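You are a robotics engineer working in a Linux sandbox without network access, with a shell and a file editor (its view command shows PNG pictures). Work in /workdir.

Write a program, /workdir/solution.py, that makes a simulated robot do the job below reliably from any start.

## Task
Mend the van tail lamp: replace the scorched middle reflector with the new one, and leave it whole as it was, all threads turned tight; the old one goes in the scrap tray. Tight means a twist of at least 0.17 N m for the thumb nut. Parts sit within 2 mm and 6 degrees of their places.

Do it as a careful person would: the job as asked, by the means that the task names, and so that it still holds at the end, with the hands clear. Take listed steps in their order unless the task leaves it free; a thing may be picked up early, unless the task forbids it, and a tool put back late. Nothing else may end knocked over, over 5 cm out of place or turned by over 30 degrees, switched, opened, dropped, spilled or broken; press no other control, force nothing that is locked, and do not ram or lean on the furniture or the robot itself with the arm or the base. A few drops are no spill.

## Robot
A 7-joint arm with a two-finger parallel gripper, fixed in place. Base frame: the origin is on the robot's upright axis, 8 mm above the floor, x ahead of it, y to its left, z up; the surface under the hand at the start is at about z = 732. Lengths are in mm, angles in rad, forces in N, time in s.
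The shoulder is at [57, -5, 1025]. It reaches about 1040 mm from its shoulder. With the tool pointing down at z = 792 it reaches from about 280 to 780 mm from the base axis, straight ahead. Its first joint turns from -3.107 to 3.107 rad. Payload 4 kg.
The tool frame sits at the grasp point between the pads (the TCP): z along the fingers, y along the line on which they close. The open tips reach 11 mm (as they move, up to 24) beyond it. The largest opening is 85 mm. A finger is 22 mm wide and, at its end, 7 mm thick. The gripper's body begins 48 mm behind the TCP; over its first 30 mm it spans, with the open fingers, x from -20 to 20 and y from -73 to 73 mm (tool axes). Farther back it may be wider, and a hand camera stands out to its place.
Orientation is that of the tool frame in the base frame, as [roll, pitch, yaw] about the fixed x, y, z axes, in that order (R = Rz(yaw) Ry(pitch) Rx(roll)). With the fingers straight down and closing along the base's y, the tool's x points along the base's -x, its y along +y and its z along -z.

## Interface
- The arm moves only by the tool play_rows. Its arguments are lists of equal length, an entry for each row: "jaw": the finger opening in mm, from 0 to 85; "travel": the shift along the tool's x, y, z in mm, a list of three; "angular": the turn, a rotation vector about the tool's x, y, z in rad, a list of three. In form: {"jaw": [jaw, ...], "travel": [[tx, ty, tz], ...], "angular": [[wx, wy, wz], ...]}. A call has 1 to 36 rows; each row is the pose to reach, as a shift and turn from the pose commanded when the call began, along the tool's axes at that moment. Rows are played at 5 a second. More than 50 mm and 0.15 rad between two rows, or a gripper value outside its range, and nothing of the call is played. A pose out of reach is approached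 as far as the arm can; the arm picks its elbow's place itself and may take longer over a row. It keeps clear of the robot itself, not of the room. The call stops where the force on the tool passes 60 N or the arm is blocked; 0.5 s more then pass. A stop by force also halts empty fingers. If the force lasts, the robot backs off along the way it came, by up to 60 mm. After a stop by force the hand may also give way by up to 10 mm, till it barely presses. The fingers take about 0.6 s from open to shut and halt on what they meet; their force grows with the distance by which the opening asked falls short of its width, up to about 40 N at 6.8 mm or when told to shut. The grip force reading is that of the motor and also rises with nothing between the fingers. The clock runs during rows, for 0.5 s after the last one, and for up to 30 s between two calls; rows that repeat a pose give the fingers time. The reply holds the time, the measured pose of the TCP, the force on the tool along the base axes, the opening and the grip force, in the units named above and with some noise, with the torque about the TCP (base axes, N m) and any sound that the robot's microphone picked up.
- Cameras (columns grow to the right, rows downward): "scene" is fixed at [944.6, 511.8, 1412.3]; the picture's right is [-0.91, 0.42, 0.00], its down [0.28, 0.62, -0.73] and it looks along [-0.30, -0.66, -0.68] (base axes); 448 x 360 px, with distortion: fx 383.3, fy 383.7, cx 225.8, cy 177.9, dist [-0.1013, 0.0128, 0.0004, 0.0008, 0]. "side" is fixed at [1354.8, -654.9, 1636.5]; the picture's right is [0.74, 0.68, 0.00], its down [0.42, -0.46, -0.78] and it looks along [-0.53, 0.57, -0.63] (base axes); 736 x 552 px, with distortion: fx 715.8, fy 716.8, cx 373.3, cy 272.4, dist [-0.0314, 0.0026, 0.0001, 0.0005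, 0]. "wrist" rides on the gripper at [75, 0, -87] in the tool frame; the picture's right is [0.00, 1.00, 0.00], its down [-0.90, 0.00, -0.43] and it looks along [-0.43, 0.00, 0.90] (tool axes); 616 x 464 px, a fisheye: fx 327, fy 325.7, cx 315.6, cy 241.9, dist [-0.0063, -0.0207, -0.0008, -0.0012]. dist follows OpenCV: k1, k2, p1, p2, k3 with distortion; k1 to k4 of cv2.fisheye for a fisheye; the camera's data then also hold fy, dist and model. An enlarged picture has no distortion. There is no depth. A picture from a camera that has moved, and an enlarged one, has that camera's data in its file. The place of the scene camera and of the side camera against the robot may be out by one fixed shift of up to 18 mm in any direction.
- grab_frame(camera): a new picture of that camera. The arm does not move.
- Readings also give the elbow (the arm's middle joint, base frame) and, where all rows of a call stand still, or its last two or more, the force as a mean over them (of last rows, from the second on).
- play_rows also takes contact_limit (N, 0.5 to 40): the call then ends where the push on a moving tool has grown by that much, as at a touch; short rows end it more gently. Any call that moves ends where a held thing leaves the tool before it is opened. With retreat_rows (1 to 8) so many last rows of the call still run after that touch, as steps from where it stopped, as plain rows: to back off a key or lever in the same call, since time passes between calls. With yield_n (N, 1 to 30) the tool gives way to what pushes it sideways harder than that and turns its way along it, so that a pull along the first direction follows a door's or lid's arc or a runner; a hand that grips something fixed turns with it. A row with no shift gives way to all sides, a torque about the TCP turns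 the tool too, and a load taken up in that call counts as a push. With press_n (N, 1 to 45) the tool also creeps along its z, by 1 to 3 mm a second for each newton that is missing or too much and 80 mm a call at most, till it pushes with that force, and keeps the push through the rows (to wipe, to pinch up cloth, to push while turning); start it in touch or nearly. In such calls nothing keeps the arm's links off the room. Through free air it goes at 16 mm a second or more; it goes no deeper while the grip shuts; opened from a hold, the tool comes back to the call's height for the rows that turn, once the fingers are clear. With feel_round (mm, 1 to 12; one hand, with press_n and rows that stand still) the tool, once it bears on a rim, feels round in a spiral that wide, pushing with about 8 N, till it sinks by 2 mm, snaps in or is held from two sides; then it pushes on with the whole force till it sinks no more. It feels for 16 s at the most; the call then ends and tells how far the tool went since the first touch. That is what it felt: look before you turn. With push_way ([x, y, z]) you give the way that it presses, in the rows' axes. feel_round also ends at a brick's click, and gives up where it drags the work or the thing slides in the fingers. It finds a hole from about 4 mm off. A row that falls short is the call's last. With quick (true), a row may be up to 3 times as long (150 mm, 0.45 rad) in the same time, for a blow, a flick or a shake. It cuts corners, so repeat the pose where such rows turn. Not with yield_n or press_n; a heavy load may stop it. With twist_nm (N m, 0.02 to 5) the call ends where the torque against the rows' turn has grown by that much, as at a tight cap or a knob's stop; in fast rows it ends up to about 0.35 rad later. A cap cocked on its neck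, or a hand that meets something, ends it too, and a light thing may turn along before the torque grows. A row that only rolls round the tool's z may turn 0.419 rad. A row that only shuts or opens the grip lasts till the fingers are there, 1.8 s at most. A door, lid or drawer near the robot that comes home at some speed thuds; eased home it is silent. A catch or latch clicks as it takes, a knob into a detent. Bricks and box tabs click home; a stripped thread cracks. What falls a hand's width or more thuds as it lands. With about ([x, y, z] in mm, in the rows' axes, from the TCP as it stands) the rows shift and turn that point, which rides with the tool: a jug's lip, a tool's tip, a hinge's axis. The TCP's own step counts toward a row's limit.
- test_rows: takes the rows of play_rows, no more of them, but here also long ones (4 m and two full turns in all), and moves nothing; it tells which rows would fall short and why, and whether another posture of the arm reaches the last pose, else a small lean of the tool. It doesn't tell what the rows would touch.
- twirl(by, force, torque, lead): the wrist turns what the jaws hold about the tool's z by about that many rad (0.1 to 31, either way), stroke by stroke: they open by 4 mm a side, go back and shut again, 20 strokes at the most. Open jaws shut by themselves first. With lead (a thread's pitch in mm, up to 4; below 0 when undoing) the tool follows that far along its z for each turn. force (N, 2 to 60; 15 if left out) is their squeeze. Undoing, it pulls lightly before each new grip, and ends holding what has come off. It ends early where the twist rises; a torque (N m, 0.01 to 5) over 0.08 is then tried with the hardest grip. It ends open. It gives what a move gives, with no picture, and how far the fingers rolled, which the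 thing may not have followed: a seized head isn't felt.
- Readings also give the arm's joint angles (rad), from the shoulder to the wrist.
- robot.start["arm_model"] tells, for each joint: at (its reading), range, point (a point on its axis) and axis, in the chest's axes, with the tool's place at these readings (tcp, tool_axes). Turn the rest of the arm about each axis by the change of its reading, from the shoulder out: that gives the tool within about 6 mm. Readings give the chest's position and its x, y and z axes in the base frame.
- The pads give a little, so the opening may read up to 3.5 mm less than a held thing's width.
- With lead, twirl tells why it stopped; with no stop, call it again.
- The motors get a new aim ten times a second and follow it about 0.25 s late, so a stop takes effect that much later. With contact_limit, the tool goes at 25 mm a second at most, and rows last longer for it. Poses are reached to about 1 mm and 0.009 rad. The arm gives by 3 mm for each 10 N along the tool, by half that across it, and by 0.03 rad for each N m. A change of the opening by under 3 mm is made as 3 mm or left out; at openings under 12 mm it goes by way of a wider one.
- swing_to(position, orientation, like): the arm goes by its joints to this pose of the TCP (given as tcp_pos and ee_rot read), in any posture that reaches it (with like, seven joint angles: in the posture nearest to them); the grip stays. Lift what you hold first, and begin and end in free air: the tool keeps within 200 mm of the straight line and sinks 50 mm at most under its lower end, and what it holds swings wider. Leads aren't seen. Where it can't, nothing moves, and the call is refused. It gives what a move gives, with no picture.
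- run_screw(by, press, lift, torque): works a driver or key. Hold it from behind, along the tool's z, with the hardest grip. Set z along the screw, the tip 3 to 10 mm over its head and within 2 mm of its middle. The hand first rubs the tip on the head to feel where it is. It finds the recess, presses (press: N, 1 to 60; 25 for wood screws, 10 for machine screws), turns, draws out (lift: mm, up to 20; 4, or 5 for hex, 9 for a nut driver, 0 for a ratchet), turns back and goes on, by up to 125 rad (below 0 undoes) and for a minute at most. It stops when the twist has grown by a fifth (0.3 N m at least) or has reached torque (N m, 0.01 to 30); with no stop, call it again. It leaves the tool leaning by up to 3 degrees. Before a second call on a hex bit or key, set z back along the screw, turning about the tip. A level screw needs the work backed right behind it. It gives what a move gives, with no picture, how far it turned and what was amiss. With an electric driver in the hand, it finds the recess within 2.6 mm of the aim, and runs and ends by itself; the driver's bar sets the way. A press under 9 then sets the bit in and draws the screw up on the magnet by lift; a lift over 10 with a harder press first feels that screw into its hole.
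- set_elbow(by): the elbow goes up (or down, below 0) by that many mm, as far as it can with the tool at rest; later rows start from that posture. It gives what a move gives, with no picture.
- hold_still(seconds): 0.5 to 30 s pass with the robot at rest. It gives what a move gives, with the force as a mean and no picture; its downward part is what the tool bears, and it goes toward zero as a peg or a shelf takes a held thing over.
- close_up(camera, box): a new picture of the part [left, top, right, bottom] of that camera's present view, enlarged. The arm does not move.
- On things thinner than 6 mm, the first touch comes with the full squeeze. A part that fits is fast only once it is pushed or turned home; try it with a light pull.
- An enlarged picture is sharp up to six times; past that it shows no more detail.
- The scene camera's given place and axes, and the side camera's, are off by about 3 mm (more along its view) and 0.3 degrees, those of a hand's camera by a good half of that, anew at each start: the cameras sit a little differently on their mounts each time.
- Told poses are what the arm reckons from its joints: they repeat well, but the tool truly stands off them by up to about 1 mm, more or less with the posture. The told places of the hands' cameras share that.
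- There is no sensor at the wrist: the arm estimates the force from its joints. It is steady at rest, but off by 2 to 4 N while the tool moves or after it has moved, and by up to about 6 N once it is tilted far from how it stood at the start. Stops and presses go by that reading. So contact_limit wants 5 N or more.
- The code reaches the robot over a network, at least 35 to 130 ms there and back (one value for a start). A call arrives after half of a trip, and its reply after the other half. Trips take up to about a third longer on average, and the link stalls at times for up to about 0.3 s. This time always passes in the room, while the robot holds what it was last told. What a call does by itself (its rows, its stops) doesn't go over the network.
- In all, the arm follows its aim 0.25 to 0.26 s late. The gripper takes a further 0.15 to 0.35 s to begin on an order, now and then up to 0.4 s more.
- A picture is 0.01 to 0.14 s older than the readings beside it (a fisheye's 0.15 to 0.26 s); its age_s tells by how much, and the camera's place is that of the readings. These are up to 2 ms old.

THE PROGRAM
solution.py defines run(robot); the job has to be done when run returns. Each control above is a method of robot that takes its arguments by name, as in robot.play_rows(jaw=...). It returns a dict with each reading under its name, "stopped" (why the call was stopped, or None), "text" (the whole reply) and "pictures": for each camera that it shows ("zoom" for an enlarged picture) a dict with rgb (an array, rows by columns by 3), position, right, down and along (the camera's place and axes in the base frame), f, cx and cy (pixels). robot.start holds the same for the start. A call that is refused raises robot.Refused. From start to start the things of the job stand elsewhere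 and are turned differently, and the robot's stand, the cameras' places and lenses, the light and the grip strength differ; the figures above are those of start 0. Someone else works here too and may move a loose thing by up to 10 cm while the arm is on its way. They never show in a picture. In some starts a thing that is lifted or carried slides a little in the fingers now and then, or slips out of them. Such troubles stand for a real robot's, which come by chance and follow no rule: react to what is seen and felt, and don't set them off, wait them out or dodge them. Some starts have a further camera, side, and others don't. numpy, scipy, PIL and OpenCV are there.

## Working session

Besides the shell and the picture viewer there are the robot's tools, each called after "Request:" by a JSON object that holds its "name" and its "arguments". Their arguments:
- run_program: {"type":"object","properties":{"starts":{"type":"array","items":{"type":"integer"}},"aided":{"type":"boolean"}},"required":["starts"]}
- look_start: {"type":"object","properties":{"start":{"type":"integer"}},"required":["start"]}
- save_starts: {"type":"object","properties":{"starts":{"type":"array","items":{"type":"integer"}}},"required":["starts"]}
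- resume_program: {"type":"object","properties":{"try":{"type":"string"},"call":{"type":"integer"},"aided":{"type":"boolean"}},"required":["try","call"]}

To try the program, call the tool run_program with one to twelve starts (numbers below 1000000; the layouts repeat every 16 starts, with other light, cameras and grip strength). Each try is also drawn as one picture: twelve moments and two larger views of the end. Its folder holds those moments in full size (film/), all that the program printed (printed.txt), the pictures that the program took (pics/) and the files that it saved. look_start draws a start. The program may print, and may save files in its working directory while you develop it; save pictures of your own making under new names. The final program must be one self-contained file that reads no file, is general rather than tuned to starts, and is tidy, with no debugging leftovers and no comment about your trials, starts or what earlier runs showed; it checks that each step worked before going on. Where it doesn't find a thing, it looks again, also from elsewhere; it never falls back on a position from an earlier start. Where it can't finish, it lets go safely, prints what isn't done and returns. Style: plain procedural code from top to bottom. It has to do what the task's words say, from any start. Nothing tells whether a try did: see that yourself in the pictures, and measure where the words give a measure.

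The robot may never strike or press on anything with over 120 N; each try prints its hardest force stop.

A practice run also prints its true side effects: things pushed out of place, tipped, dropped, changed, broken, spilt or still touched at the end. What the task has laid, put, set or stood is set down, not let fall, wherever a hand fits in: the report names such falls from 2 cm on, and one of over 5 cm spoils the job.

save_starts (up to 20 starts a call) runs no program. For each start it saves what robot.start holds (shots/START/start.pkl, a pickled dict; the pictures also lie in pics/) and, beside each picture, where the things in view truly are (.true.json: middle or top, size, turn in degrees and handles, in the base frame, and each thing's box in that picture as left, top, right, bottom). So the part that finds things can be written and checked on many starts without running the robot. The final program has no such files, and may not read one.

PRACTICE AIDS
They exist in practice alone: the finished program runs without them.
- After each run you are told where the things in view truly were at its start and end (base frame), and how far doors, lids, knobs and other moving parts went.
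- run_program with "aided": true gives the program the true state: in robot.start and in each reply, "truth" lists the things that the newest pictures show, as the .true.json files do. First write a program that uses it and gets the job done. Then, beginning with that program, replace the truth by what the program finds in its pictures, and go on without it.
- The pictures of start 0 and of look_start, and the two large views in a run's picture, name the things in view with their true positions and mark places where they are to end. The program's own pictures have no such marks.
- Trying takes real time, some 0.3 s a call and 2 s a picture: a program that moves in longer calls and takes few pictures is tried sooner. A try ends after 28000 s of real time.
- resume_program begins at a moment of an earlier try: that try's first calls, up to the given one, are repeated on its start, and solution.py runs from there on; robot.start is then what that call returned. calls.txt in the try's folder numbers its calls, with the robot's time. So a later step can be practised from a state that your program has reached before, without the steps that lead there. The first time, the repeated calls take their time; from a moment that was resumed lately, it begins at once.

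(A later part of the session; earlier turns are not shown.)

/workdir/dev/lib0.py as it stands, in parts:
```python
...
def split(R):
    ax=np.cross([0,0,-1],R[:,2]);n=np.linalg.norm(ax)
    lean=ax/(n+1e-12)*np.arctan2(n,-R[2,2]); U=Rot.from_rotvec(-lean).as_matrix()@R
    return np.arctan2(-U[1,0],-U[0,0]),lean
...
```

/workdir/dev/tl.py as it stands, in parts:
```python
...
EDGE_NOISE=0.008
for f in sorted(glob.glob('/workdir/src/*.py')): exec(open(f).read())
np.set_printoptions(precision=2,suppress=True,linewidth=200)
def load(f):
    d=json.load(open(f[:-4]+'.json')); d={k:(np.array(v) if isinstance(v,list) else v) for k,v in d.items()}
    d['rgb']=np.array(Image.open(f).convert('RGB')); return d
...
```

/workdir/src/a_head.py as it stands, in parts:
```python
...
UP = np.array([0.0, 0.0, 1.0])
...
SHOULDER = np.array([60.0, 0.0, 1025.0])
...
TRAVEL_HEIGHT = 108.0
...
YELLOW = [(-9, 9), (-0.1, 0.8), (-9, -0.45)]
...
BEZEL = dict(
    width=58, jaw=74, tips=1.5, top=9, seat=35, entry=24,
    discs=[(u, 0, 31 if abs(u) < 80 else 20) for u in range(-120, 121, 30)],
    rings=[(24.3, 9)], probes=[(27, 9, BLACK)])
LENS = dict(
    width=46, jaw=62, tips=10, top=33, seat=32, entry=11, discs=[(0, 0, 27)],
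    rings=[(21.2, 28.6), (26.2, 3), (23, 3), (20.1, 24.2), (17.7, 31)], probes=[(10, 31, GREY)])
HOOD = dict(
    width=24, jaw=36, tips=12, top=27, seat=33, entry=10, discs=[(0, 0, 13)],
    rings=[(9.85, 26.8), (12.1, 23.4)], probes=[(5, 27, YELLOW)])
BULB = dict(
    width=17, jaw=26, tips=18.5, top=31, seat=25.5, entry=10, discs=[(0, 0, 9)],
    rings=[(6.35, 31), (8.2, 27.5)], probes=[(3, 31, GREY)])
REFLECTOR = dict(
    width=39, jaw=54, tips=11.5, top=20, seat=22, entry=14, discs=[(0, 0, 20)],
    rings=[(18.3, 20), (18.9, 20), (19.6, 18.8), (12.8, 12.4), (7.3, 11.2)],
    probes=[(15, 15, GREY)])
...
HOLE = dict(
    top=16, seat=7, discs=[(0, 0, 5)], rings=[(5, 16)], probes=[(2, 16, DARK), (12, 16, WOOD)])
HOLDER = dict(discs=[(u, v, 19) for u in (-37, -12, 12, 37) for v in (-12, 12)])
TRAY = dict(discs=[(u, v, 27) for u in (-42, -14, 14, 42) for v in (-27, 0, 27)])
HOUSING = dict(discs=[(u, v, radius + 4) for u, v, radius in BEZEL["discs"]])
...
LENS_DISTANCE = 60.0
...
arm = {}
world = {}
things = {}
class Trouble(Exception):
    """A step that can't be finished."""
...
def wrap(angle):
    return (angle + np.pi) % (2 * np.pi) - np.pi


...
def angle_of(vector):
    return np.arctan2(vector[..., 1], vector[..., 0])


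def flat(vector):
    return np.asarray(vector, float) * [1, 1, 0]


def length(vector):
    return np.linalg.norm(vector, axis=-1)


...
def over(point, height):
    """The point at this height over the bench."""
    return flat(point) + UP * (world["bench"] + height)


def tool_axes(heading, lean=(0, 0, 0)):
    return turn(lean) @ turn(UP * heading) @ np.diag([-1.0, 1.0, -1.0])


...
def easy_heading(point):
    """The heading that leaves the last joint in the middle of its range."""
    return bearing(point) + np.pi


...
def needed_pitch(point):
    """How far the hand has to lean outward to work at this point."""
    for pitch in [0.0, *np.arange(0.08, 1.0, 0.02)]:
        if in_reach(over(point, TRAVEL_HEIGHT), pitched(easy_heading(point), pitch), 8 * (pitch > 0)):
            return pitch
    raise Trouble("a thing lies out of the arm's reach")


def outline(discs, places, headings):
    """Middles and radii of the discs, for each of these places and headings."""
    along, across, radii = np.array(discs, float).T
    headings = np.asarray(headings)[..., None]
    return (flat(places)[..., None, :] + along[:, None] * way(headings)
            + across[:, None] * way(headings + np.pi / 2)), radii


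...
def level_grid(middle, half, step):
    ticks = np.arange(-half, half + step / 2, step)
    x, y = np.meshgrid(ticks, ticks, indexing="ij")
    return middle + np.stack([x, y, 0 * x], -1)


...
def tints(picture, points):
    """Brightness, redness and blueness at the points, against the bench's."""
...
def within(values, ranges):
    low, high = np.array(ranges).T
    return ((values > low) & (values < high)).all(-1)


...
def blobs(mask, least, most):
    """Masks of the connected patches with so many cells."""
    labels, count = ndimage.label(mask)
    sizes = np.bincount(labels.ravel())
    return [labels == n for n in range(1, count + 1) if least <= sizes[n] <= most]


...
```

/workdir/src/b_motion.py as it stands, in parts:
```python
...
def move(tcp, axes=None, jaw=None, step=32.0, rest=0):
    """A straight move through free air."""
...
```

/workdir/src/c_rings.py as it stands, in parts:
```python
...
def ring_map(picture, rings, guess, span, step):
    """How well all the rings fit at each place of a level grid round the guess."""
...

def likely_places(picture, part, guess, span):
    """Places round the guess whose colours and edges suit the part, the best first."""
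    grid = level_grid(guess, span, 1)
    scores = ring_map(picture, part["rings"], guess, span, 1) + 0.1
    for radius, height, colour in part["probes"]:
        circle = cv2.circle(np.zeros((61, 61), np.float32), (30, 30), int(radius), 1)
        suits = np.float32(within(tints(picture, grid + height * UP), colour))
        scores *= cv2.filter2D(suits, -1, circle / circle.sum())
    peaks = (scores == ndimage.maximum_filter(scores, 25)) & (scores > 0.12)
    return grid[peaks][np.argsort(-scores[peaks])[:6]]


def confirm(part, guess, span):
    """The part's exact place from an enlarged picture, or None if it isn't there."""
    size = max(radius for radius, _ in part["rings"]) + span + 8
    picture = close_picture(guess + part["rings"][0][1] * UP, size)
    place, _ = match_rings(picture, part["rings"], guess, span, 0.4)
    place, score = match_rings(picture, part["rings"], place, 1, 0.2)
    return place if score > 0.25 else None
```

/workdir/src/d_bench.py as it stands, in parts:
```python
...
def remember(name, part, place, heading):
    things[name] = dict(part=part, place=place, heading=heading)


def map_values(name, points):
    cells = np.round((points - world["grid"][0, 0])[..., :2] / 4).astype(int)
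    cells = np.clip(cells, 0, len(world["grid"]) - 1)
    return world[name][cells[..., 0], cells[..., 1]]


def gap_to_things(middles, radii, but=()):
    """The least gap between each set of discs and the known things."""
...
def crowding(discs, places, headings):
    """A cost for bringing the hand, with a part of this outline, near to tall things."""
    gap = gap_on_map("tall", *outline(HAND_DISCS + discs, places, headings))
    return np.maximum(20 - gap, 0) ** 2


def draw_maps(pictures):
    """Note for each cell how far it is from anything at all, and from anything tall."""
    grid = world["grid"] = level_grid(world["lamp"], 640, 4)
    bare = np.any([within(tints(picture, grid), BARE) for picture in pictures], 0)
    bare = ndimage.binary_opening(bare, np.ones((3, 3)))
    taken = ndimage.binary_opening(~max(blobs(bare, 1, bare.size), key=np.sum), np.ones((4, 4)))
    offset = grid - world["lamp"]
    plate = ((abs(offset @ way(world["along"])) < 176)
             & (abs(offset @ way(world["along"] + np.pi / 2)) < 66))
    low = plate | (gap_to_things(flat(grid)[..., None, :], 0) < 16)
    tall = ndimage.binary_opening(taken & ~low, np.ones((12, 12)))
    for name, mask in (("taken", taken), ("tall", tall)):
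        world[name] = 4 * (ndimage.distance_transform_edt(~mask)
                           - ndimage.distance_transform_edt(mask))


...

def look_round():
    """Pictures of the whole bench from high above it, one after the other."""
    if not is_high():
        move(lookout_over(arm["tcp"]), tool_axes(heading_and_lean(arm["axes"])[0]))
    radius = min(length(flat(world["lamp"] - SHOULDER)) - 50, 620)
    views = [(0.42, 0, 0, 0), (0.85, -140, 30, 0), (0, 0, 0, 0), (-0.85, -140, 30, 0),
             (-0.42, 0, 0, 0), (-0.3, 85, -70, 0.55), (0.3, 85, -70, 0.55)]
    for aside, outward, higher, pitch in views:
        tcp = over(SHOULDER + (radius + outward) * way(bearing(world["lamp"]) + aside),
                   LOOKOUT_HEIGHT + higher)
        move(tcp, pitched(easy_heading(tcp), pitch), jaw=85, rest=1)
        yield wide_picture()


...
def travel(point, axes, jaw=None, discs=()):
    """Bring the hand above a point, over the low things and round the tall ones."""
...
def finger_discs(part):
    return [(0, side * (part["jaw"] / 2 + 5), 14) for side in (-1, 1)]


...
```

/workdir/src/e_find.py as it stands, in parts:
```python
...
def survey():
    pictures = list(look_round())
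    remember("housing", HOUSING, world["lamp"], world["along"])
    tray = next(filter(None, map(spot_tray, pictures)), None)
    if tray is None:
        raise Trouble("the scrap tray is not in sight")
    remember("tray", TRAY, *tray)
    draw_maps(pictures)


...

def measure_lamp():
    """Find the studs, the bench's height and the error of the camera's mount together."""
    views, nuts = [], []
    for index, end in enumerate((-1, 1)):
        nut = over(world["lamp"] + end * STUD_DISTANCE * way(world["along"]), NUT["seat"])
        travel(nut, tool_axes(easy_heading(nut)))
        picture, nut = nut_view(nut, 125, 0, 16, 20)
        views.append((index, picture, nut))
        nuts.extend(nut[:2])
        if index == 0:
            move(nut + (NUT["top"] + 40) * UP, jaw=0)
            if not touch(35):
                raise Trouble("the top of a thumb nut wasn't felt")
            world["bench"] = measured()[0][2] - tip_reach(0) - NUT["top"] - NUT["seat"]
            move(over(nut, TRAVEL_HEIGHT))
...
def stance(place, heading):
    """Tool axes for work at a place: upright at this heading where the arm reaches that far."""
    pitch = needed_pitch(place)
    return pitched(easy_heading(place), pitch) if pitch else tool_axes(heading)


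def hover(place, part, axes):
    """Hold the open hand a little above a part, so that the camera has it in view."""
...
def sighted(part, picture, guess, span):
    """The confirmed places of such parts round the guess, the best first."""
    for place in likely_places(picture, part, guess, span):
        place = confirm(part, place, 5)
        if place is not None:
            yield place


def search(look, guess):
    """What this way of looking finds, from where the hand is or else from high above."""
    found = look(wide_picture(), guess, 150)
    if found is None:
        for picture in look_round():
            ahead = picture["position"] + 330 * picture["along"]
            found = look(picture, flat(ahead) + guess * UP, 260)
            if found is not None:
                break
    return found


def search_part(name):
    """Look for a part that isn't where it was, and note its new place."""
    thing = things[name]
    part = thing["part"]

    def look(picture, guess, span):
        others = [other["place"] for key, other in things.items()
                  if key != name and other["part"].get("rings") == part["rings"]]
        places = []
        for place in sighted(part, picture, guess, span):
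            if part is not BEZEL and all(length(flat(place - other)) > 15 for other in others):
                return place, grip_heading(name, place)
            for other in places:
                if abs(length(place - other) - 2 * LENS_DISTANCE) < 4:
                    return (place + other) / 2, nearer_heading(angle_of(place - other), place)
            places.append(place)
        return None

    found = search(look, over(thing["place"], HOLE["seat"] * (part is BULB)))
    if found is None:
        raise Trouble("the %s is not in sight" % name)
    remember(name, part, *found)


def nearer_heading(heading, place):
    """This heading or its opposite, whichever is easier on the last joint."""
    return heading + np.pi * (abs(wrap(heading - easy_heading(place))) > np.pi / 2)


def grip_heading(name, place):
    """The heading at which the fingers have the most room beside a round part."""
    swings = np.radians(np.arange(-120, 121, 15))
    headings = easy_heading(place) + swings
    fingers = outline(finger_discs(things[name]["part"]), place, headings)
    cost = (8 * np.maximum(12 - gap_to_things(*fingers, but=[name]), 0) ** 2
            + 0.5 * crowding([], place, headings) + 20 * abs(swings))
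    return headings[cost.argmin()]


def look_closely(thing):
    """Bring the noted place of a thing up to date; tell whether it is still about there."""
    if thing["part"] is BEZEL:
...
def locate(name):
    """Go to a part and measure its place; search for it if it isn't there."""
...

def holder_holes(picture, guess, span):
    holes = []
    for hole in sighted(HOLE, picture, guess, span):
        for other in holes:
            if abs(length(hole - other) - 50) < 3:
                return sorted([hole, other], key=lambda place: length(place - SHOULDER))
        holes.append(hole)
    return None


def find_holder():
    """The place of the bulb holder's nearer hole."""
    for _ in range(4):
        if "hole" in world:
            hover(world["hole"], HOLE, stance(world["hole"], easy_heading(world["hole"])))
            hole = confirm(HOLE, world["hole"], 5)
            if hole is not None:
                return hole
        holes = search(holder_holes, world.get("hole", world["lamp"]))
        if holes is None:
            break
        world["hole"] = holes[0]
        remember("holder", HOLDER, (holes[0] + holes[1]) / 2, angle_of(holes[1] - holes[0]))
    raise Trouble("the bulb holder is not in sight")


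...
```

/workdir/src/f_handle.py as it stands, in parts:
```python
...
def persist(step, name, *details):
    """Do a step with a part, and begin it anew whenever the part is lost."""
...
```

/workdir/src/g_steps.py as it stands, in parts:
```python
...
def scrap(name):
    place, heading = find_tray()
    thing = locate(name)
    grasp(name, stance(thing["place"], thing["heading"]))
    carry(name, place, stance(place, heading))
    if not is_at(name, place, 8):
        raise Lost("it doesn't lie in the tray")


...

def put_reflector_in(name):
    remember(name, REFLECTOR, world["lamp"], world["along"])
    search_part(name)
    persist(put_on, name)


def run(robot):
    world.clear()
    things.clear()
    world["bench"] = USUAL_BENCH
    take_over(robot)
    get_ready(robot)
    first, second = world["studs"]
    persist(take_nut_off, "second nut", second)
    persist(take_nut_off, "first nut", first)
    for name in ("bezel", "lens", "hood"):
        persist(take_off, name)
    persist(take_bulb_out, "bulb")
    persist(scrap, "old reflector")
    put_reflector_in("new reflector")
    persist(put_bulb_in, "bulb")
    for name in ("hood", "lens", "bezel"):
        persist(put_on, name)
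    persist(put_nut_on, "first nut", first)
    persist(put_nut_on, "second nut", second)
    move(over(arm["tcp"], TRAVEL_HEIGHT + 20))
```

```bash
# ===== DEV WRAPPER =====
import pickle, traceback, time as _time
np.set_printoptions(precision=1, suppress=True, linewidth=200, floatmode='fixed')
_L=open('log.txt','w'); _D=dict(n=0,depth=0,truth={},t=0,last=[],states={},fits=[])
def _f(v):
    if isinstance(v,dict):
        for k in ('NUT','BEZEL','LENS','HOOD','BULB','REFLECTOR','SCORCHED','SOCKET','HOLE'):
            if v is globals().get(k): return k
        if 'place' in v: return _f(v['place'])+'h%.2f'%v['heading']
        return 'pic' if 'rgb' in v else 'dict'
    if isinstance(v,np.ndarray):
        if v.shape==(3,3) and abs(np.linalg.det(v)-1)<1e-3:
            h,l=heading_and_lean(v); return 'h%.3f/%.3f'%(h,length(l))
        if v.shape==(3,): return '(%.1f %.1f %.1f)'%(v[0],v[1],v[2]-(world.get('bench',0) if v[2]>500 else 0))
        if v.ndim==2 and v.shape[1]==3: return ' '.join(map(_f,v[:6]))
        return str(v)
    if isinstance(v,(tuple,list)): return '['+' '.join(map(_f,v[:4]))+']'
    if isinstance(v,(float,np.floating)): return '%.2f'%v
    if callable(v): return v.__name__
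    return str(v)
def _log(*a): print('%4d %5.0f'%(_D['n'],_D['t']),' '*_D['depth']+' '.join(map(_f,a)),file=_L,flush=True)
class _Proxy:
    def __init__(s,r): s.r=r; s.start=r.start; s.Refused=r.Refused
    def __getattr__(s,k):
        def f(**kw):
            r=getattr(s.r,k)(**kw); _D['n']+=1
            if 'tcp_pos' in r:
                _D['t']=r['time_s']
                _log('.',k[:4],len(kw.get('jaw',[])),*['%s=%s'%(a[:5],b) for a,b in kw.items() if a in('contact_limit','twist_nm')],np.array(r['tcp_pos']),Rotation.from_euler('xyz',r['ee_rot']).as_matrix(),'F',r.get('mean force',r['force']),'Mz',r['moment'][2],'w',r['grip_width'],'g',r['grasp_force'],'j7',r['joint angles'][6],('HEARD '+str(r['heard'])) if r.get('heard') else '',('STOP '+r['stopped'][:70]) if r['stopped'] else '')
            if 'truth' in r:
                _D['last']=r['truth']
                for t in r['truth']:
                    c=np.array(t.get('centre',t.get('top')),float); old=_D['truth'].setdefault(t['name'],[])
                    if not any(length(c-o)<2.5 and abs(t.get('tilt',0)-ti)<4 for o,ti in old[-3:]):
                        old.append((c,t.get('tilt',0))); _log('TRUTH',t['name'],c,'yaw',t.get('yaw'),'tilt',t.get('tilt'))
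            return r
        return f
def _trace(name):
    fn=globals()[name]
    def g(*a,**k):
        if name=='persist':
            _D['states'][_D['n']]=pickle.dumps(({k:v for k,v in arm.items() if k not in('robot',)},{k:(np.float32(v) if k in('taken','tall') else v) for k,v in world.items() if k!='grid'},world['grid'][len(world['grid'])//2,len(world['grid'])//2],{n:dict(t,part=[k for k,v in globals().items() if v is t['part'] and k.isupper()][0]) for n,t in things.items()}))
        _log('>'+name,*a); _D['depth']+=1
        try: r=fn(*a,**k)
        except Exception as e:
            _D['depth']-=1; _log('!'+name,repr(e)); raise
        _D['depth']-=1
        if r is not None: _log('<'+name,r)
        return r
    g.__name__=name; globals()[name]=g
for _n in 'persist survey measure_lamp parking_place locate search_part find_holder find_tray grasp lower lift loosen_bulb press_bulb_home comes_up is_at find_socket settle travel in_hand tighten recover stand_up set_back'.split():
    if _n in globals(): _trace(_n)
def _quiet(name):
    fn=globals()[name]
    def g(*a,**k):
        _D['in']=_D.get('in',0)+1; r=fn(*a,**k); _D['in']-=1
        if not _D['in']:
            e=''
            if name.startswith('match'):
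                if a[4]>0.3 and r[1]>0.2: return r
                c=[(length(flat(np.array(t['centre'])-r[0])),t) for t in _D['last'] if 'centre' in t]
                if c: d,t=min(c,key=lambda q:q[0]); e='err %s %s'%(t['name'],(r[0]-t['centre'])[:2])
                _D['fits'].append((_D['n'],{k:v for k,v in a[0].items() if k!='rgb'},a[1],a[2],r,_D['last'],world['bench']))
            _log('='+name,r,e)
        return r
    globals()[name]=g
for _n in 'match_rings match_in_depth likely_places spot_lamp spot_tray best_stopover'.split(): _quiet(_n)
def _restore(robot,blob,n):
    a,w,mid,t=pickle.loads(blob); arm.update(a,robot=robot); world.update(w); world['grid']=level_grid(mid,640,4)
    things.update({n:dict(v,part=globals()[v['part']]) for n,v in t.items()}); _D['n']=n
_run=run
def run(robot):
    t=_time.process_time()
    try: (globals().get('_resume') or _run)(_Proxy(robot))
    except Exception: print(traceback.format_exc()[-700:]); _log(traceback.format_exc())
    _log('bench',world.get('bench'),'mount',list(arm['mount_error'][:3]),'cpu',_time.process_time()-t)
    pickle.dump((_D['states'],_D['fits']),open('states.pkl','wb'))
EOF
cat > build.sh <<'EOF'
#!/bin/bash
# build.sh [final | extra files]
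cd /workdir
if [ "$1" = final ]; then cat src/*.py > solution.py; else cat src/*.py dev/wrap.py "$@" > solution.py; fi
python3 -c "import ast;ast.parse(open('solution.py').read())"; wc -l solution.py
EOF
chmod +x build.sh; ./build.sh
cat > dev/t4.py <<'EOF'
exec(open('/workdir/dev/tl.py').read())
ims=[]
for s in (0,1,8,10,13,105):
    D=pickle.load(open(f'runs/018_start{s}/data.pkl','rb')); things.clear()
    world['bench']=740; t=time.time()
    l=spot_lamp(D['wide'][1]); world['lamp']=over(l[0],0); world['along']=nearer_heading(l[1],l[0])
    n=[d[0] for d in D['nut']]; print(s,l[0]-(n[0]+n[3])/2,[None if q is None else q[0][:2] for q in map(spot_tray,D['wide'])],[k[1] for k in D['truth'] if k[0] in('lamp scrap','reflector','bulb holder')])
    look_round=lambda:D['wide']; survey()
    world['bench']=n[0][2]-51
    for pic in D['wide']:
        ahead=pic['position']+330*pic['along']
        print('   R',likely_places(pic,REFLECTOR,over(ahead,0),260)[:,:2].astype(int).tolist(),'H',likely_places(pic,HOLE,over(ahead,0),260)[:,:2].astype(int).tolist())
    im=np.zeros(world['grid'].shape,np.uint8)+255; im[world['taken']<0]=150; im[world['tall']<0]=60
    im=cv2.resize(im,None,fx=2,fy=2,interpolation=0)
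    for name,part,pl,h in (('n1',NUT,n[0],easy_heading(n[0])),('n2',NUT,n[3],easy_heading(n[3])),('bezel',BEZEL,l[0],world['along']),('lens',LENS,l[0],world['along']),('hood',HOOD,l[0],world['along']),('r',REFLECTOR,l[0],easy_heading(l[0]))):
        remember(name,part,pl,h); p,h=free_place(name); remember(name,part,p,h)
        for discs,col in ((part['discs'],(255,0,0)),(finger_discs(part),(0,0,255))):
            for m,r in zip(*outline(discs,p,h)): cv2.circle(im,tuple(int(v) for v in ((m-world['grid'][0,0])/2)[1::-1]),int(r/2),col,1)
    ims.append(im); print(time.time()-t)
mont(ims,3,600)
EOF
python3 dev/t4.py
```

```text
1288 solution.py
0 [ 1.59  2.79 12.  ] [array([ 682.78, -238.8 ]), array([ 682.07, -226.91]), None, None, array([ 683.64, -237.13])] [(894.0, 112.0, 742.0), (681.0, -240.0, 736.0), (639.0, 278.0, 740.0)]
   R [[327, -2], [404, -38], [717, 68], [385, -209], [406, -18], [336, 50]] H [[728, -296], [641, -299], [634, -182], [721, -177], [405, -323], [549, -178]]
   R [[444, 110], [350, -134], [381, 183], [401, 62], [370, 297], [433, -95]] H [[642, 255], [550, -166], [666, 227], [629, 225], [669, 292], [670, 275]]
   R [[453, 87], [399, 5], [368, 6], [320, 178], [387, 161], [414, 3]] H [[640, 255], [637, 305], [339, 515], [667, 285], [668, 260], [665, 311]]
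   R [[893, 113], [719, 8], [557, 108], [532, 390], [572, 37], [502, 357]] H [[640, 255], [638, 304], [670, 255], [667, 300], [668, 281], [866, 115]]
   R [[554, -429], [601, 70], [591, -323], [678, 56], [544, -372], [589, 88]] H [[632, -184], [726, -297], [895, 86], [875, 82]]
4.067916393280029
1 [ 1.15 -0.04 10.  ] [array([ 645.89, -305.46]), array([ 648.19, -294.71]), None, None, array([ 647.81, -303.32])] [(745.0, 143.0, 744.0), (646.0, -304.0, 738.0)]
   R [[712, -3], [334, -486], [280, -10], [380, -111], [301, -83], [362, -48]] H [[685, -367], [603, -244], [598, -363], [690, -248], [699, -281], [353, -354]]
   R [[745, 141], [479, 63], [703, -38], [340, -138], [386, -126], [346, -61]] H [[656, 190], [657, 240], [640, 160], [677, 160], [693, -230], [686, 244]]
   R [[744, 140], [390, 185], [481, 40], [426, -15], [291, -53], [466, 165]] H [[657, 240], [655, 189], [684, 208], [685, 236], [738, 163]]
   R [[746, 141], [515, 378], [556, 46], [527, 437], [525, 412], [537, 391]] H [[658, 239], [656, 189], [654, 161], [686, 186], [687, 246], [686, 201]]
   R [[493, -475], [708, -4], [517, -395], [505, -430], [493, -452], [662, 16]] H [[602, -247], [684, -368], [657, -195], [687, -236], [699, -319], [703, -262]]
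4.110757350921631
8 [ 1.08 -1.75 -5.  ] [array([ 668.58, -283.75]), None, None, None, array([ 665.58, -285.75])] [(882.0, 20.0, 759.0), (668.0, -282.0, 753.0), (651.0, 238.0, 757.0)]
   R [[720, 24], [285, -76], [368, -482], [368, -106], [351, 33], [296, -20]] H [[623, -224], [712, -341], [625, -343], [417, -435], [711, -223], [375, -349]]
   R [[466, 72], [353, 246], [330, -56], [425, 124], [375, -122], [720, -12]] H [[652, 212], [645, 181], [675, 182], [682, 212], [681, 251], [707, -206]]
   R [[719, -50], [375, 191], [370, 166], [310, 307], [451, 174], [405, 185]] H [[651, 212], [651, 262], [332, 469], [680, 218], [679, 236], [679, 262]]
   R [[884, 18], [514, 376], [718, -49], [526, 436], [564, 334], [666, -50]] H [[652, 261], [652, 211], [666, 183], [681, 260], [682, 211], [647, 182]]
   R [[882, 19], [510, -464], [521, -419], [715, 21], [573, 21], [503, -406]] H [[621, -227], [867, -6], [711, -345], [888, -6], [705, -213], [673, -174]]
4.044246673583984
10 [ 2.92 -0.06  2.  ] [array([ 697.92, -329.06]), None, None, None, array([ 693.92, -329.06])] [(853.0, 68.0, 752.0), (695.0, -329.0, 746.0)]
   R [[398, -508], [451, -74], [566, -162], [465, -49], [469, -176], [498, -104]] H [[742, -389], [643, -354], [655, -390], [655, -269], [743, -268], [439, -481]]
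   R [[855, 70], [399, -133], [550, 159], [460, 23], [469, -48], [457, -172]] H [[689, 169], [711, 139], [673, 140], [719, 205], [719, 179], [659, -262]]
   R [[553, 131], [328, 69], [596, 27], [501, 7], [335, -1], [347, 66]] H [[690, 167], [690, 217], [719, 190], [719, 223], [718, 168], [389, 439]]
   R [[854, 68], [567, 165], [563, 178], [546, 385], [587, 74], [751, -90]] H [[688, 218], [687, 167], [718, 166], [718, 214], [693, 138]]
   R [[570, -151], [539, -402], [575, -135], [613, -139], [522, -437], [592, -411]] H [[647, -270], [737, -393], [735, -259], [671, -258], [747, -373], [549, -361]]
3.7801780700683594
13 [ 1.39 -0.1  -4.  ] [array([ 704.31, -329.88]), None, None, array([ 695.89, -307.1 ]), array([ 698.91, -332.05])] [(887.0, 3.0, 758.0), (701.0, -329.0, 752.0)]
   R [[302, -53], [296, -91], [303, -31], [756, -12], [430, -15], [413, -171]] H [[750, -388], [662, -391], [657, -271], [451, -487], [745, -267], [290, -489]]
   R [[450, -163], [747, -57], [389, 78], [523, 75], [614, -219], [399, 4]] H [[674, 169], [672, 220], [659, 139], [704, 160], [703, 192], [698, 140]]
   R [[347, 457], [526, 45], [404, -62], [456, 121], [469, 66], [576, -47]] H [[673, 215], [674, 165], [702, 193], [701, 217], [373, 435], [703, 167]]
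   R [[887, 1], [547, 438], [735, -73], [595, -69], [578, 362], [699, -65]] H [[670, 216], [672, 165], [700, 207], [701, 166], [701, 187], [868, 21]]
   R [[522, -411], [736, -20], [703, -4], [525, -428], [605, -211], [605, -191]] H [[868, -16], [888, -23], [744, -391], [650, -274], [754, -359], [902, 0]]
3.9080584049224854
105 [ 1.69  1.11 -3.  ] [None, None, array([434.26, 644.25]), array([435.04, 646.02]), None] [(488.0, 349.0, 757.0), (434.0, 641.0, 751.0), (782.0, 255.0, 755.0)]
   R [[492, 350], [434, -45], [370, 28], [313, 327], [333, 330], [411, -17]] H [[767, 276], [799, 238], [740, 262], [762, 237], [779, 217], [518, 343]]
   R [[491, 352], [568, 409], [288, 128], [233, 105], [489, 502], [270, 112]] H [[731, 286], [512, 359], [733, 271], [457, 559], [438, 559], [495, 593]]
   R [[486, 355], [118, 317], [106, 280], [161, 233], [186, 228], [74, 368]] H [[360, 643], [474, 381], [506, 629], [441, 572], [363, 661], [464, 367]]
   R [[592, 385], [406, 383], [583, 351], [648, 675], [238, 592], [282, 474]] H [[506, 630], [342, 639], [362, 662], [497, 606], [429, 571], [413, 587]]
   R [[799, 449], [561, 430], [493, 425], [496, 482], [497, 462], [854, 499]] H [[801, 237], [768, 275], [784, 212], [755, 246], [743, 260], [767, 233]]
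4.379115581512451
```

View /workdir/pics/m1.png

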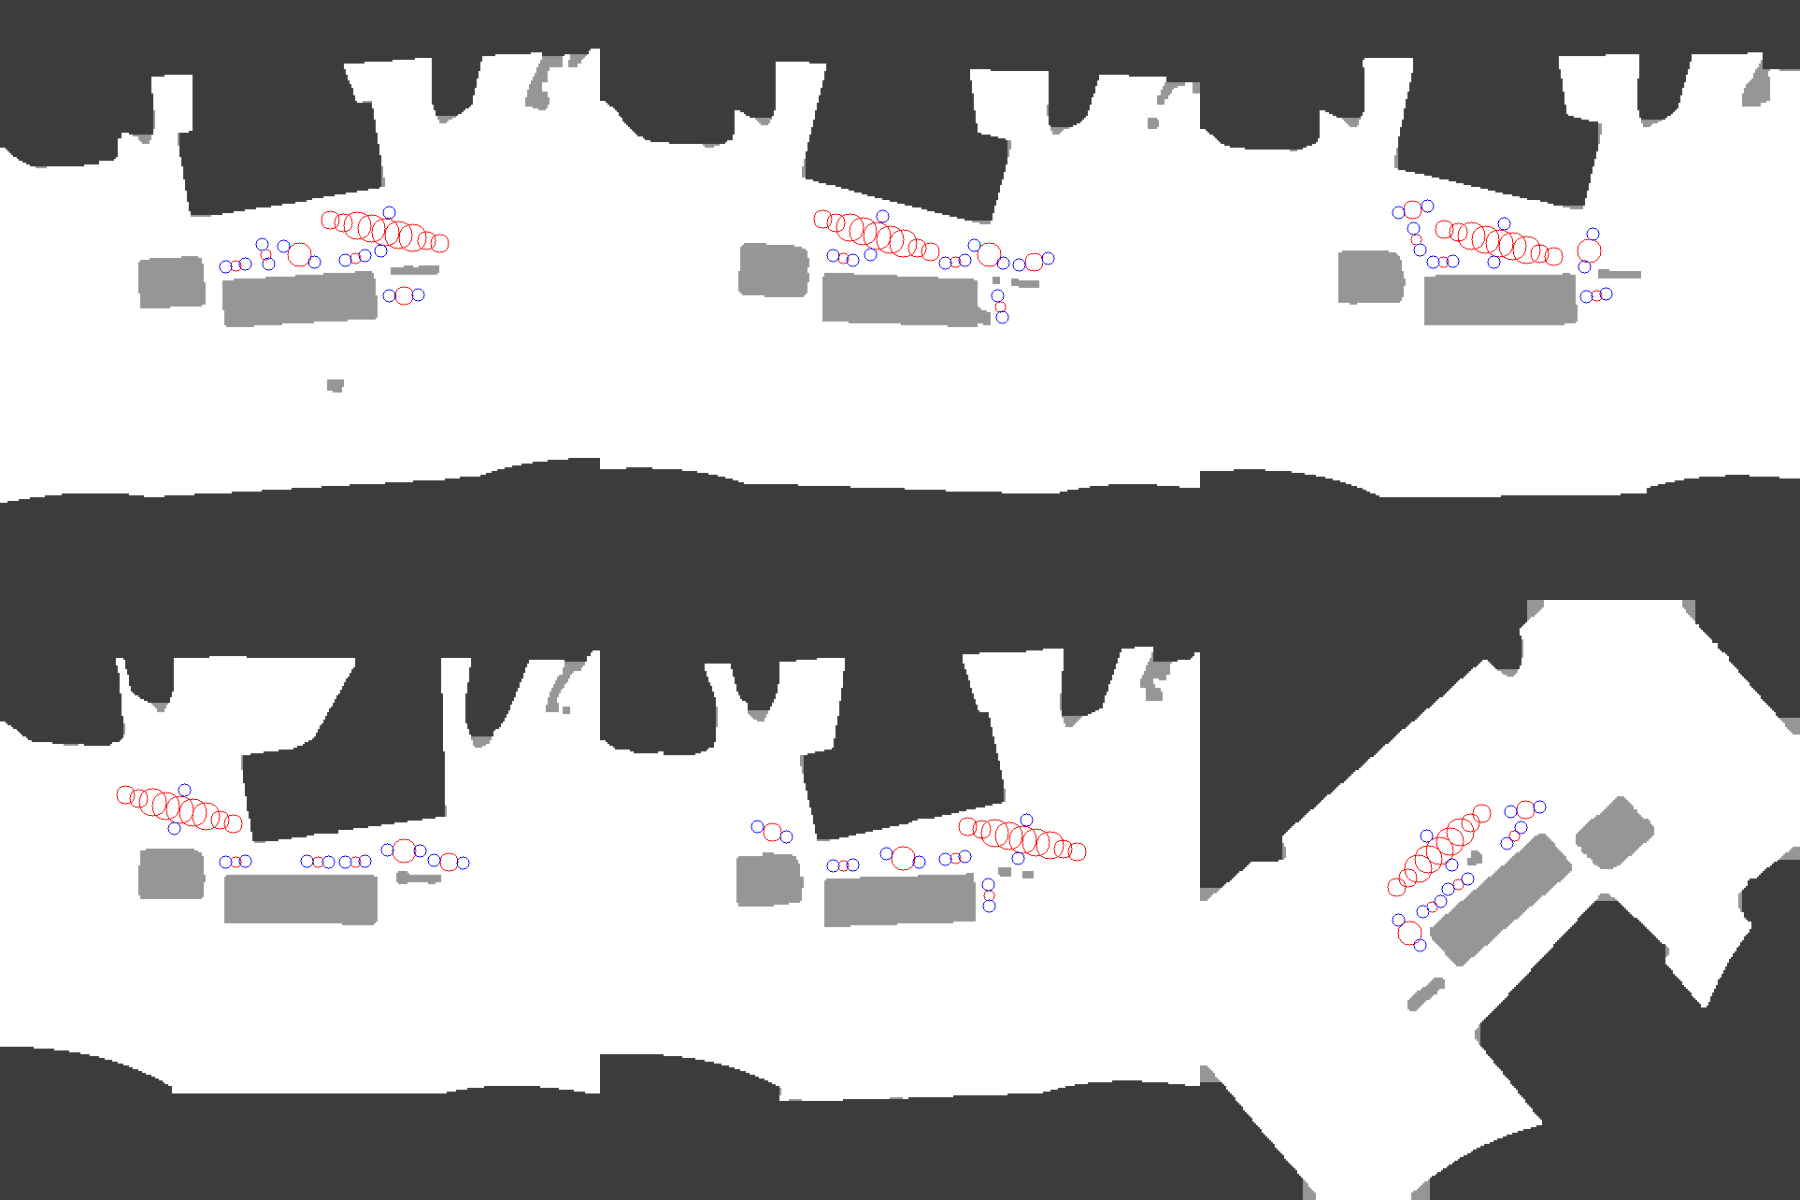

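```bash
cd /workdir && cat > dev/t5.py <<'EOF'
exec(open('/workdir/dev/tl.py').read())
def lp(picture, part, guess, span):
    grid = level_grid(guess, span, 1)
    r = ring_map(picture, part["rings"], guess, span, 1); scores=r.copy(); cs=[]
    for radius, height, colour in part["probes"]:
        circle = cv2.circle(np.zeros((81, 81), np.float32), (40, 40), int(radius), 1)
        suits = np.float32(within(tints(picture, grid + height * UP), colour))
        cs.append(cv2.filter2D(suits, -1, circle / circle.sum())); scores*=cs[-1]**2
    peaks = (scores == ndimage.maximum_filter(scores, 25)) & (scores > 0.08)
    o=np.argsort(-scores[peaks])[:4]
    return ' '.join('%d,%d:%.2f(%.2f)'%(*grid[peaks][k][:2],scores[peaks][k],r[peaks][k]) for k in o)
for s in (0,1,8,13,105):
    D=pickle.load(open(f'runs/018_start{s}/data.pkl','rb'))
    n=[d[0] for d in D['nut']]; print(s,[k[1] for k in D['truth'] if k[0] in('reflector','bulb holder')])
    world['bench']=n[0][2]-51
    for pic in D['wide'][1:4]:
        ahead=pic['position']+330*pic['along']
        print('   R',lp(pic,REFLECTOR,over(ahead,0),260),'| H',lp(pic,HOLE,over(ahead,0),260))
world['bench']=748.5
for f in ('006_start14/pics/093','006_start14/pics/109','006_start14/pics/126','010_start14/pics/169'):
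    pic=load(f'runs/{f}_wrist.png'); print(f)
    for k in 'NUT BEZEL LENS HOOD REFLECTOR'.split(): print('  ',k,lp(pic,globals()[k],over(pic['position']+200*pic['along'],0),200))
EOF
python3 dev/t5.py
```

```text
0 [(894.0, 112.0, 742.0), (639.0, 278.0, 740.0)]
   R 444,110:0.32(0.34) 350,-134:0.18(0.19) 381,183:0.17(0.18) 401,62:0.17(0.17) | H 642,255:0.60(0.60) 666,227:0.10(0.21) 629,225:0.09(0.22)
   R 453,87:0.20(0.26) 399,5:0.14(0.14) 368,6:0.13(0.13) 320,178:0.12(0.12) | H 640,255:0.59(0.59) 637,305:0.56(0.56) 339,515:0.12(0.39) 667,285:0.10(0.18)
   R 893,113:0.36(0.36) 719,8:0.16(0.16) 557,108:0.13(0.16) 532,390:0.13(0.13) | H 640,255:0.58(0.58) 638,304:0.55(0.55) 670,255:0.09(0.19) 667,300:0.09(0.18)
1 [(745.0, 143.0, 744.0)]
   R 745,141:0.42(0.42) 479,63:0.38(0.38) 703,-38:0.23(0.23) 340,-138:0.20(0.20) | H 656,190:0.43(0.43) 657,240:0.35(0.43) 640,160:0.14(0.21) 677,160:0.10(0.17)
   R 744,140:0.36(0.36) 390,185:0.15(0.15) 481,40:0.14(0.18) 426,-15:0.12(0.12) | H 657,240:0.39(0.39) 655,189:0.39(0.39)
   R 746,141:0.37(0.38) 515,378:0.24(0.24) 555,46:0.17(0.17) 527,437:0.16(0.16) | H 658,239:0.41(0.41) 656,189:0.40(0.40) 654,161:0.14(0.17) 686,186:0.13(0.19)
8 [(882.0, 20.0, 759.0), (651.0, 238.0, 757.0)]
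   R 466,72:0.29(0.36) 353,246:0.20(0.20) 330,-56:0.19(0.20) 425,124:0.18(0.18) | H 652,212:0.47(0.47) 645,181:0.20(0.29) 675,182:0.14(0.25) 682,212:0.09(0.14)
   R 719,-50:0.31(0.34) 375,191:0.13(0.13) 370,166:0.13(0.13) 310,307:0.13(0.13) | H 651,212:0.44(0.44) 651,262:0.43(0.43) 332,469:0.16(0.22) 680,218:0.08(0.13)
   R 884,18:0.43(0.43) 514,376:0.18(0.20) 526,436:0.14(0.15) 564,334:0.13(0.13) | H 652,261:0.48(0.48) 652,211:0.48(0.48) 666,183:0.18(0.24) 681,261:0.13(0.20)
13 [(887.0, 3.0, 758.0)]
   R 450,-163:0.20(0.24) 741,-59:0.18(0.18) 389,78:0.15(0.17) 614,-219:0.15(0.15) | H 674,169:0.59(0.59) 672,220:0.57(0.57) 659,139:0.14(0.28) 704,159:0.12(0.23)
   R 347,457:0.24(0.24) 528,46:0.20(0.26) 404,-62:0.15(0.16) 456,121:0.12(0.12) | H 673,215:0.55(0.55) 674,165:0.54(0.54) 702,193:0.09(0.15) 701,217:0.08(0.12)
   R 887,1:0.39(0.39) 547,438:0.18(0.18) 735,-73:0.17(0.17) 595,-69:0.12(0.13) | H 670,216:0.59(0.59) 672,165:0.58(0.58) 700,207:0.13(0.25) 702,167:0.10(0.16)
105 [(488.0, 349.0, 757.0), (782.0, 255.0, 755.0)]
   R 491,352:0.34(0.34) 288,128:0.15(0.15) 233,105:0.14(0.14) 572,404:0.14(0.14) | H 731,286:0.14(0.26)
   R 486,355:0.26(0.26) 118,317:0.21(0.21) 106,280:0.17(0.17) 161,233:0.17(0.17) | H 
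   R 592,385:0.18(0.22) 406,383:0.17(0.17) 583,351:0.15(0.15) 648,675:0.14(0.14) | H 
006_start14/pics/093
   NUT 580,81:0.55(0.55) 580,32:0.54(0.54)
   BEZEL 669,-30:0.21(0.30) 389,-63:0.15(0.19) 368,-84:0.15(0.16) 391,231:0.12(0.15)
   LENS 669,-10:0.27(0.27) 418,-4:0.11(0.11) 380,-67:0.09(0.09) 386,-12:0.08(0.09)
   HOOD 585,35:0.51(0.51) 584,81:0.50(0.50)
   REFLECTOR 671,-15:0.19(0.20) 657,-43:0.11(0.11) 378,232:0.11(0.11) 452,3:0.10(0.13)
006_start14/pics/109
   NUT 574,26:0.47(0.47)
   BEZEL 476,-160:0.56(0.56) 477,-102:0.41(0.41) 478,-44:0.29(0.29) 674,-147:0.17(0.21)
   LENS 475,9:0.23(0.23) 539,-242:0.17(0.17) 533,-228:0.16(0.17) 667,-18:0.15(0.15)
   HOOD 568,23:0.47(0.47)
   REFLECTOR 539,-251:0.29(0.29) 669,-143:0.20(0.20) 674,-12:0.19(0.19) 476,-194:0.18(0.18)
006_start14/pics/126
   NUT 675,-157:0.30(0.30)
   BEZEL 480,-162:0.32(0.63) 481,-44:0.30(0.60) 480,-103:0.29(0.60) 667,-150:0.29(0.39)
   LENS 568,-131:0.42(0.42) 673,-25:0.14(0.14) 659,-25:0.14(0.14) 501,2:0.13(0.13)
   HOOD 668,-156:0.29(0.29)
   REFLECTOR 562,-136:0.24(0.24) 490,-209:0.21(0.23) 493,7:0.21(0.21) 847,18:0.15(0.15)
010_start14/pics/169
   NUT 588,62:0.11(0.21)
   BEZEL 487,-92:0.20(0.21) 477,-21:0.17(0.17) 669,-133:0.16(0.27) 477,-7:0.15(0.16)
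   LENS 668,-258:0.19(0.19) 491,-91:0.17(0.17) 670,-7:0.15(0.15) 564,-240:0.13(0.13)
   HOOD 592,62:0.34(0.34)
   REFLECTOR 669,-3:0.24(0.24) 547,-249:0.22(0.22) 668,-262:0.22(0.22) 636,-126:0.18(0.23)
```

```bash
cd /workdir && cat > dev/ed.py <<'EOF'
import glob,re
def _files(): return sorted(glob.glob('/workdir/src/*.py'))
def rep(old,new):
    hit=[f for f in _files() if old in open(f).read()]
    assert len(hit)==1 and open(hit[0]).read().count(old)==1,(old,hit)
    s=open(hit[0]).read().replace(old,new); open(hit[0],'w').write(s)
def _span(name):
    for f in _files():
        s=open(f).read(); m=re.search(r'^def %s\(.*?(?=\n\n\n|\n*\Z)'%name,s,re.S|re.M)
        if m: return f,s,m
    raise KeyError(name)
def fn(name,new):
    """replace the function (new may hold several functions; empty deletes)"""
    f,s,m=_span(name)
    new=new.strip('\n')
    open(f,'w').write(s[:m.start()]+new+s[m.end():] if new else s[:m.start()-3]+s[m.end():])
def after(name,new):
    f,s,m=_span(name); open(f,'w').write(s[:m.end()]+'\n\n\n'+new.strip('\n')+s[m.end():])
EOF
python3 - <<'EOF'
exec(open('/workdir/dev/ed.py').read())
fn('likely_places','''
def likely_places(picture, part, guess, span):
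    """Scores and places round the guess whose colours and edges suit the part, the best first."""
    grid = level_grid(guess, span, 1)
    scores = ring_map(picture, part["rings"], guess, span, 1)
    for radius, height, colour in part["probes"]:
        circle = cv2.circle(np.zeros((61, 61), np.float32), (30, 30), int(radius), 1)
        suits = np.float32(within(tints(picture, grid + height * UP), colour))
        scores *= cv2.filter2D(suits, -1, circle / circle.sum()) ** 2
    peaks = (scores == ndimage.maximum_filter(scores, 25)) & (scores > 0.2)
    if "tall" in world:
        peaks &= map_values("tall", grid) > 0
    return sorted(zip(scores[peaks], grid[peaks]), key=lambda peak: -peak[0])[:5]
''')
rep('for place in likely_places(picture, part, guess, span):','for _, place in likely_places(picture, part, guess, span):')
rep('probes=[(5, 27, YELLOW)]','probes=[(1, 27, AMBER)]')
rep('BROWN = ','AMBER = [(-0.9, 9), (0.05, 1), (-9, -0.4)]\nBROWN = ')
rep('''    tall = ndimage.binary_opening(taken & ~low, np.ones((12, 12)))
''','''    tall = np.any(blobs(taken & ~low, 170, taken.size), 0)
''')
fn('survey','''
def view_middle(picture):
    return over(picture["position"] + 330 * picture["along"], 0)


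def pair_apart(places, distance):
    """The first two of the places that lie this far apart, the nearer one first, or None."""
    seen = []
    for place in places:
        for other in seen:
            if abs(length(place - other) - distance) < 4:
                return sorted([place, other], key=lambda end: length(end - SHOULDER))
        seen.append(place)
    return None


def remember_holder(holes):
    world["hole"] = holes[0]
    remember("holder", HOLDER, (holes[0] + holes[1]) / 2, angle_of(holes[1] - holes[0]))


def survey():
    """Find the tray, the holder and the new reflector, and map the bench."""
    pictures = []
    for closer in (0, 60, -40):
        pictures += look_round(closer)
        tray = next(filter(None, map(spot_tray, pictures)), None)
        sights = (likely_places(picture, HOLE, view_middle(picture), 260) for picture in pictures)
        holes = next(filter(None, (pair_apart([at for _, at in sight], 50) for sight in sights)), None)
        if tray and holes:
            remember("tray", TRAY, *tray)
            remember_holder(holes)
            draw_maps(pictures)
            sights = [(score, place) for picture in pictures
                      for score, place in likely_places(picture, REFLECTOR, view_middle(picture), 260)
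                      if gap_to_things(flat([place]), 0) > 0]
            if sights:
                place = max(sights, key=lambda sight: sight[0])[1]
                return remember("new reflector", REFLECTOR, place, easy_heading(place))
    raise Trouble("the scrap tray, the bulb holder or the new reflector is not in sight")
''')
rep('def look_round():','def look_round(closer=0):')
rep('''    radius = min(length(flat(world["lamp"] - SHOULDER)) - 50, 620)
    views''','''    radius = min(min(length(flat(world["lamp"] - SHOULDER)) - 50, 620) - closer, 620)
    views''')
rep('''            ahead = picture["position"] + 330 * picture["along"]
            found = look(picture, flat(ahead) + guess * UP, 260)''','''            found = look(picture, flat(view_middle(picture)) + guess * UP, 260)''')
fn('search_part','''
def search_part(name):
    """Look for a part that isn't where it was, and note its new place."""
    part = things[name]["part"]
    twins = [thing["place"] for key, thing in things.items()
             if key != name and thing["part"].get("rings") == part["rings"]]

    def look(picture, guess, span):
        places = sighted(part, picture, guess, span)
        if part is BEZEL:
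            ends = pair_apart(places, 2 * LENS_DISTANCE)
            return ends and (sum(ends) / 2, nearer_heading(angle_of(ends[1] - ends[0]), sum(ends) / 2))
        for place in places:
            if all(length(flat(place - twin)) > 15 for twin in twins):
                return place, grip_heading(name, place)
        return None

    found = search(look, over(things[name]["place"], HOLE["seat"] * (part is BULB)))
    if found is None:
        raise Trouble("the %s is not in sight" % name)
    remember(name, part, *found)
''')
fn('holder_holes','')
fn('find_holder','''
def find_holder():
    """The place of the bulb holder's nearer hole."""
    for _ in range(4):
        hover(world["hole"], HOLE, stance(world["hole"], easy_heading(world["hole"])))
        hole = confirm(HOLE, world["hole"], 6)
        if hole is not None:
            return hole
        holes = search(lambda *view: pair_apart(sighted(HOLE, *view), 50), world["hole"])
        if holes is None:
            break
        remember_holder(holes)
    raise Trouble("the bulb holder is not in sight")
''')
rep('''        travel(nut, tool_axes(easy_heading(nut)))
''','')
rep('''    survey()
    measure_lamp()
''','''    measure_lamp()
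    survey()
''')
rep('''    remember("housing", HOUSING, world["lamp"], world["along"])
''','''    remember("housing", HOUSING, world["lamp"], world["along"])
    move(over(arm["tcp"], TRAVEL_HEIGHT))
''')
fn('put_reflector_in','')
rep('put_reflector_in("new reflector")','persist(put_on, "new reflector")')
rep('''    thing = locate(name)
    if needed_pitch(thing["place"]):''','''    thing = locate(name)
    if thing["part"] is not BEZEL:
        thing["heading"] = grip_heading(name, thing["place"])
    if needed_pitch(thing["place"]):''')
fn('grip_heading','''
def grip_heading(name, place):
    """A heading that gives the fingers room beside a round part, if possible its last one."""
    thing = things[name]
    swings = np.radians(np.arange(-180, 180, 15))
    headings = thing["heading"] + swings
    fingers = outline(finger_discs(thing["part"]), place, headings)
    cost = (8 * np.maximum(10 - gap_to_things(*fingers, but=[name]), 0) ** 2
            + 0.5 * crowding([], place, headings) + 20 * abs(swings) + 100 * (swings != 0)
            + 1e5 * (abs(wrap(headings - easy_heading(place))) > 2.5))
    return headings[cost.argmin()]
''')
EOF
./build.sh
```

```text
1305 solution.py
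```

Request:
{"name": "run_program", "arguments": {"starts": [0,14], "aided": true}}

```text
start 0: the program ran to its end; ended at 1043 s after 577 calls; force stops 0; side effects: none; picture: runs/019_start0/film.png
truly, at the start (base frame, mm): reflector middle [894.0, 112.0, 742.0], turned 61.0 degrees; amber bulb hood middle [714.0, 32.0, 778.0], turned 93.0 degrees; lamp lens middle [718.0, -28.0, 780.0], turned 93.0 degrees; lamp lens middle [714.0, 32.0, 780.0], turned 93.0 degrees; lamp lens middle [711.0, 92.0, 780.0], turned 93.0 degrees; lamp bezel middle [714.0, 32.0, 771.0], turned 93.0 degrees; thumb nut middle [722.0, -90.0, 783.0], turned 93.0 degrees; thumb nut middle [707.0, 154.0, 783.0], turned 93.0 degrees; scorched middle reflector middle [714.0, 32.0, 764.0], turned 93.0 degrees; lamp scrap top [681.0, -240.0, 736.0], turned 93.0 degrees; leaflet middle [412.0, -8.0, 864.0], turned 100.0 degrees; bulb holder middle [639.0, 278.0, 740.0], turned 93.0 degrees
truly, at the end (base frame, mm): reflector middle [714.0, 32.0, 764.0], turned -32.0 degrees; amber bulb hood middle [715.0, 32.0, 778.0], turned 93.0 degrees; lamp lens middle [718.0, -28.0, 780.0], turned 93.0 degrees; lamp lens middle [714.0, 32.0, 780.0], turned 93.0 degrees; lamp lens middle [711.0, 92.0, 780.0], turned 93.0 degrees; lamp bezel middle [715.0, 32.0, 771.0], turned 93.0 degrees; thumb nut middle [722.0, -90.0, 783.0], turned 128.0 degrees; thumb nut middle [707.0, 154.0, 783.0], turned 123.0 degrees; scorched middle reflector middle [670.0, -236.0, 746.0], turned -177.0 degrees; lamp scrap top [681.0, -240.0, 736.0], turned 93.0 degrees; scrap tray middle [681.0, -240.0, 747.0], turned 93.0 degrees; leaflet middle [412.0, -8.0, 864.0], turned 100.0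 degrees; bulb holder middle [638.0, 278.0, 740.0], turned 93.0 degrees

start 14: the program ran to its end; ended at 995 s after 576 calls; force stops 0; side effects: none; picture: runs/019_start14/film.png
truly, at the start (base frame, mm): reflector middle [544.0, -253.0, 759.0], turned -9.0 degrees; amber bulb hood middle [671.0, -136.0, 795.0], turned -91.0 degrees; lamp lens middle [672.0, -76.0, 797.0], turned -91.0 degrees; lamp lens middle [671.0, -136.0, 797.0], turned -91.0 degrees; lamp lens middle [670.0, -196.0, 797.0], turned -91.0 degrees; lamp bezel middle [671.0, -136.0, 788.0], turned -91.0 degrees; thumb nut middle [672.0, -14.0, 800.0], turned -91.0 degrees; thumb nut middle [670.0, -258.0, 800.0], turned -91.0 degrees; scorched middle reflector middle [671.0, -136.0, 781.0], turned -91.0 degrees; lamp scrap top [724.0, 133.0, 752.0], turned -91.0 degrees
truly, at the end (base frame, mm): reflector middle [671.0, -137.0, 781.0], turned -68.0 degrees; amber bulb hood middle [671.0, -136.0, 795.0], turned -89.0 degrees; lamp lens middle [671.0, -77.0, 797.0], turned -91.0 degrees; lamp lens middle [670.0, -137.0, 797.0], turned -91.0 degrees; lamp lens middle [670.0, -197.0, 797.0], turned -90.0 degrees; lamp bezel middle [671.0, -137.0, 788.0], turned -91.0 degrees; thumb nut middle [672.0, -14.0, 800.0], turned -141.0 degrees; thumb nut middle [670.0, -258.0, 800.0], turned -50.0 degrees; scorched middle reflector middle [713.0, 131.0, 763.0], turned 0.0 degrees; lamp scrap top [724.0, 133.0, 752.0], turned -91.0 degrees; scrap tray middle [724.0, 133.0, 763.0], turned -91.0 degrees; leaflet middle [970.0, -116.0, 881.0], turned -78.0 degrees; bulb holder middle [728.0, -387.0, 756.0], turned -90.0 degrees
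```

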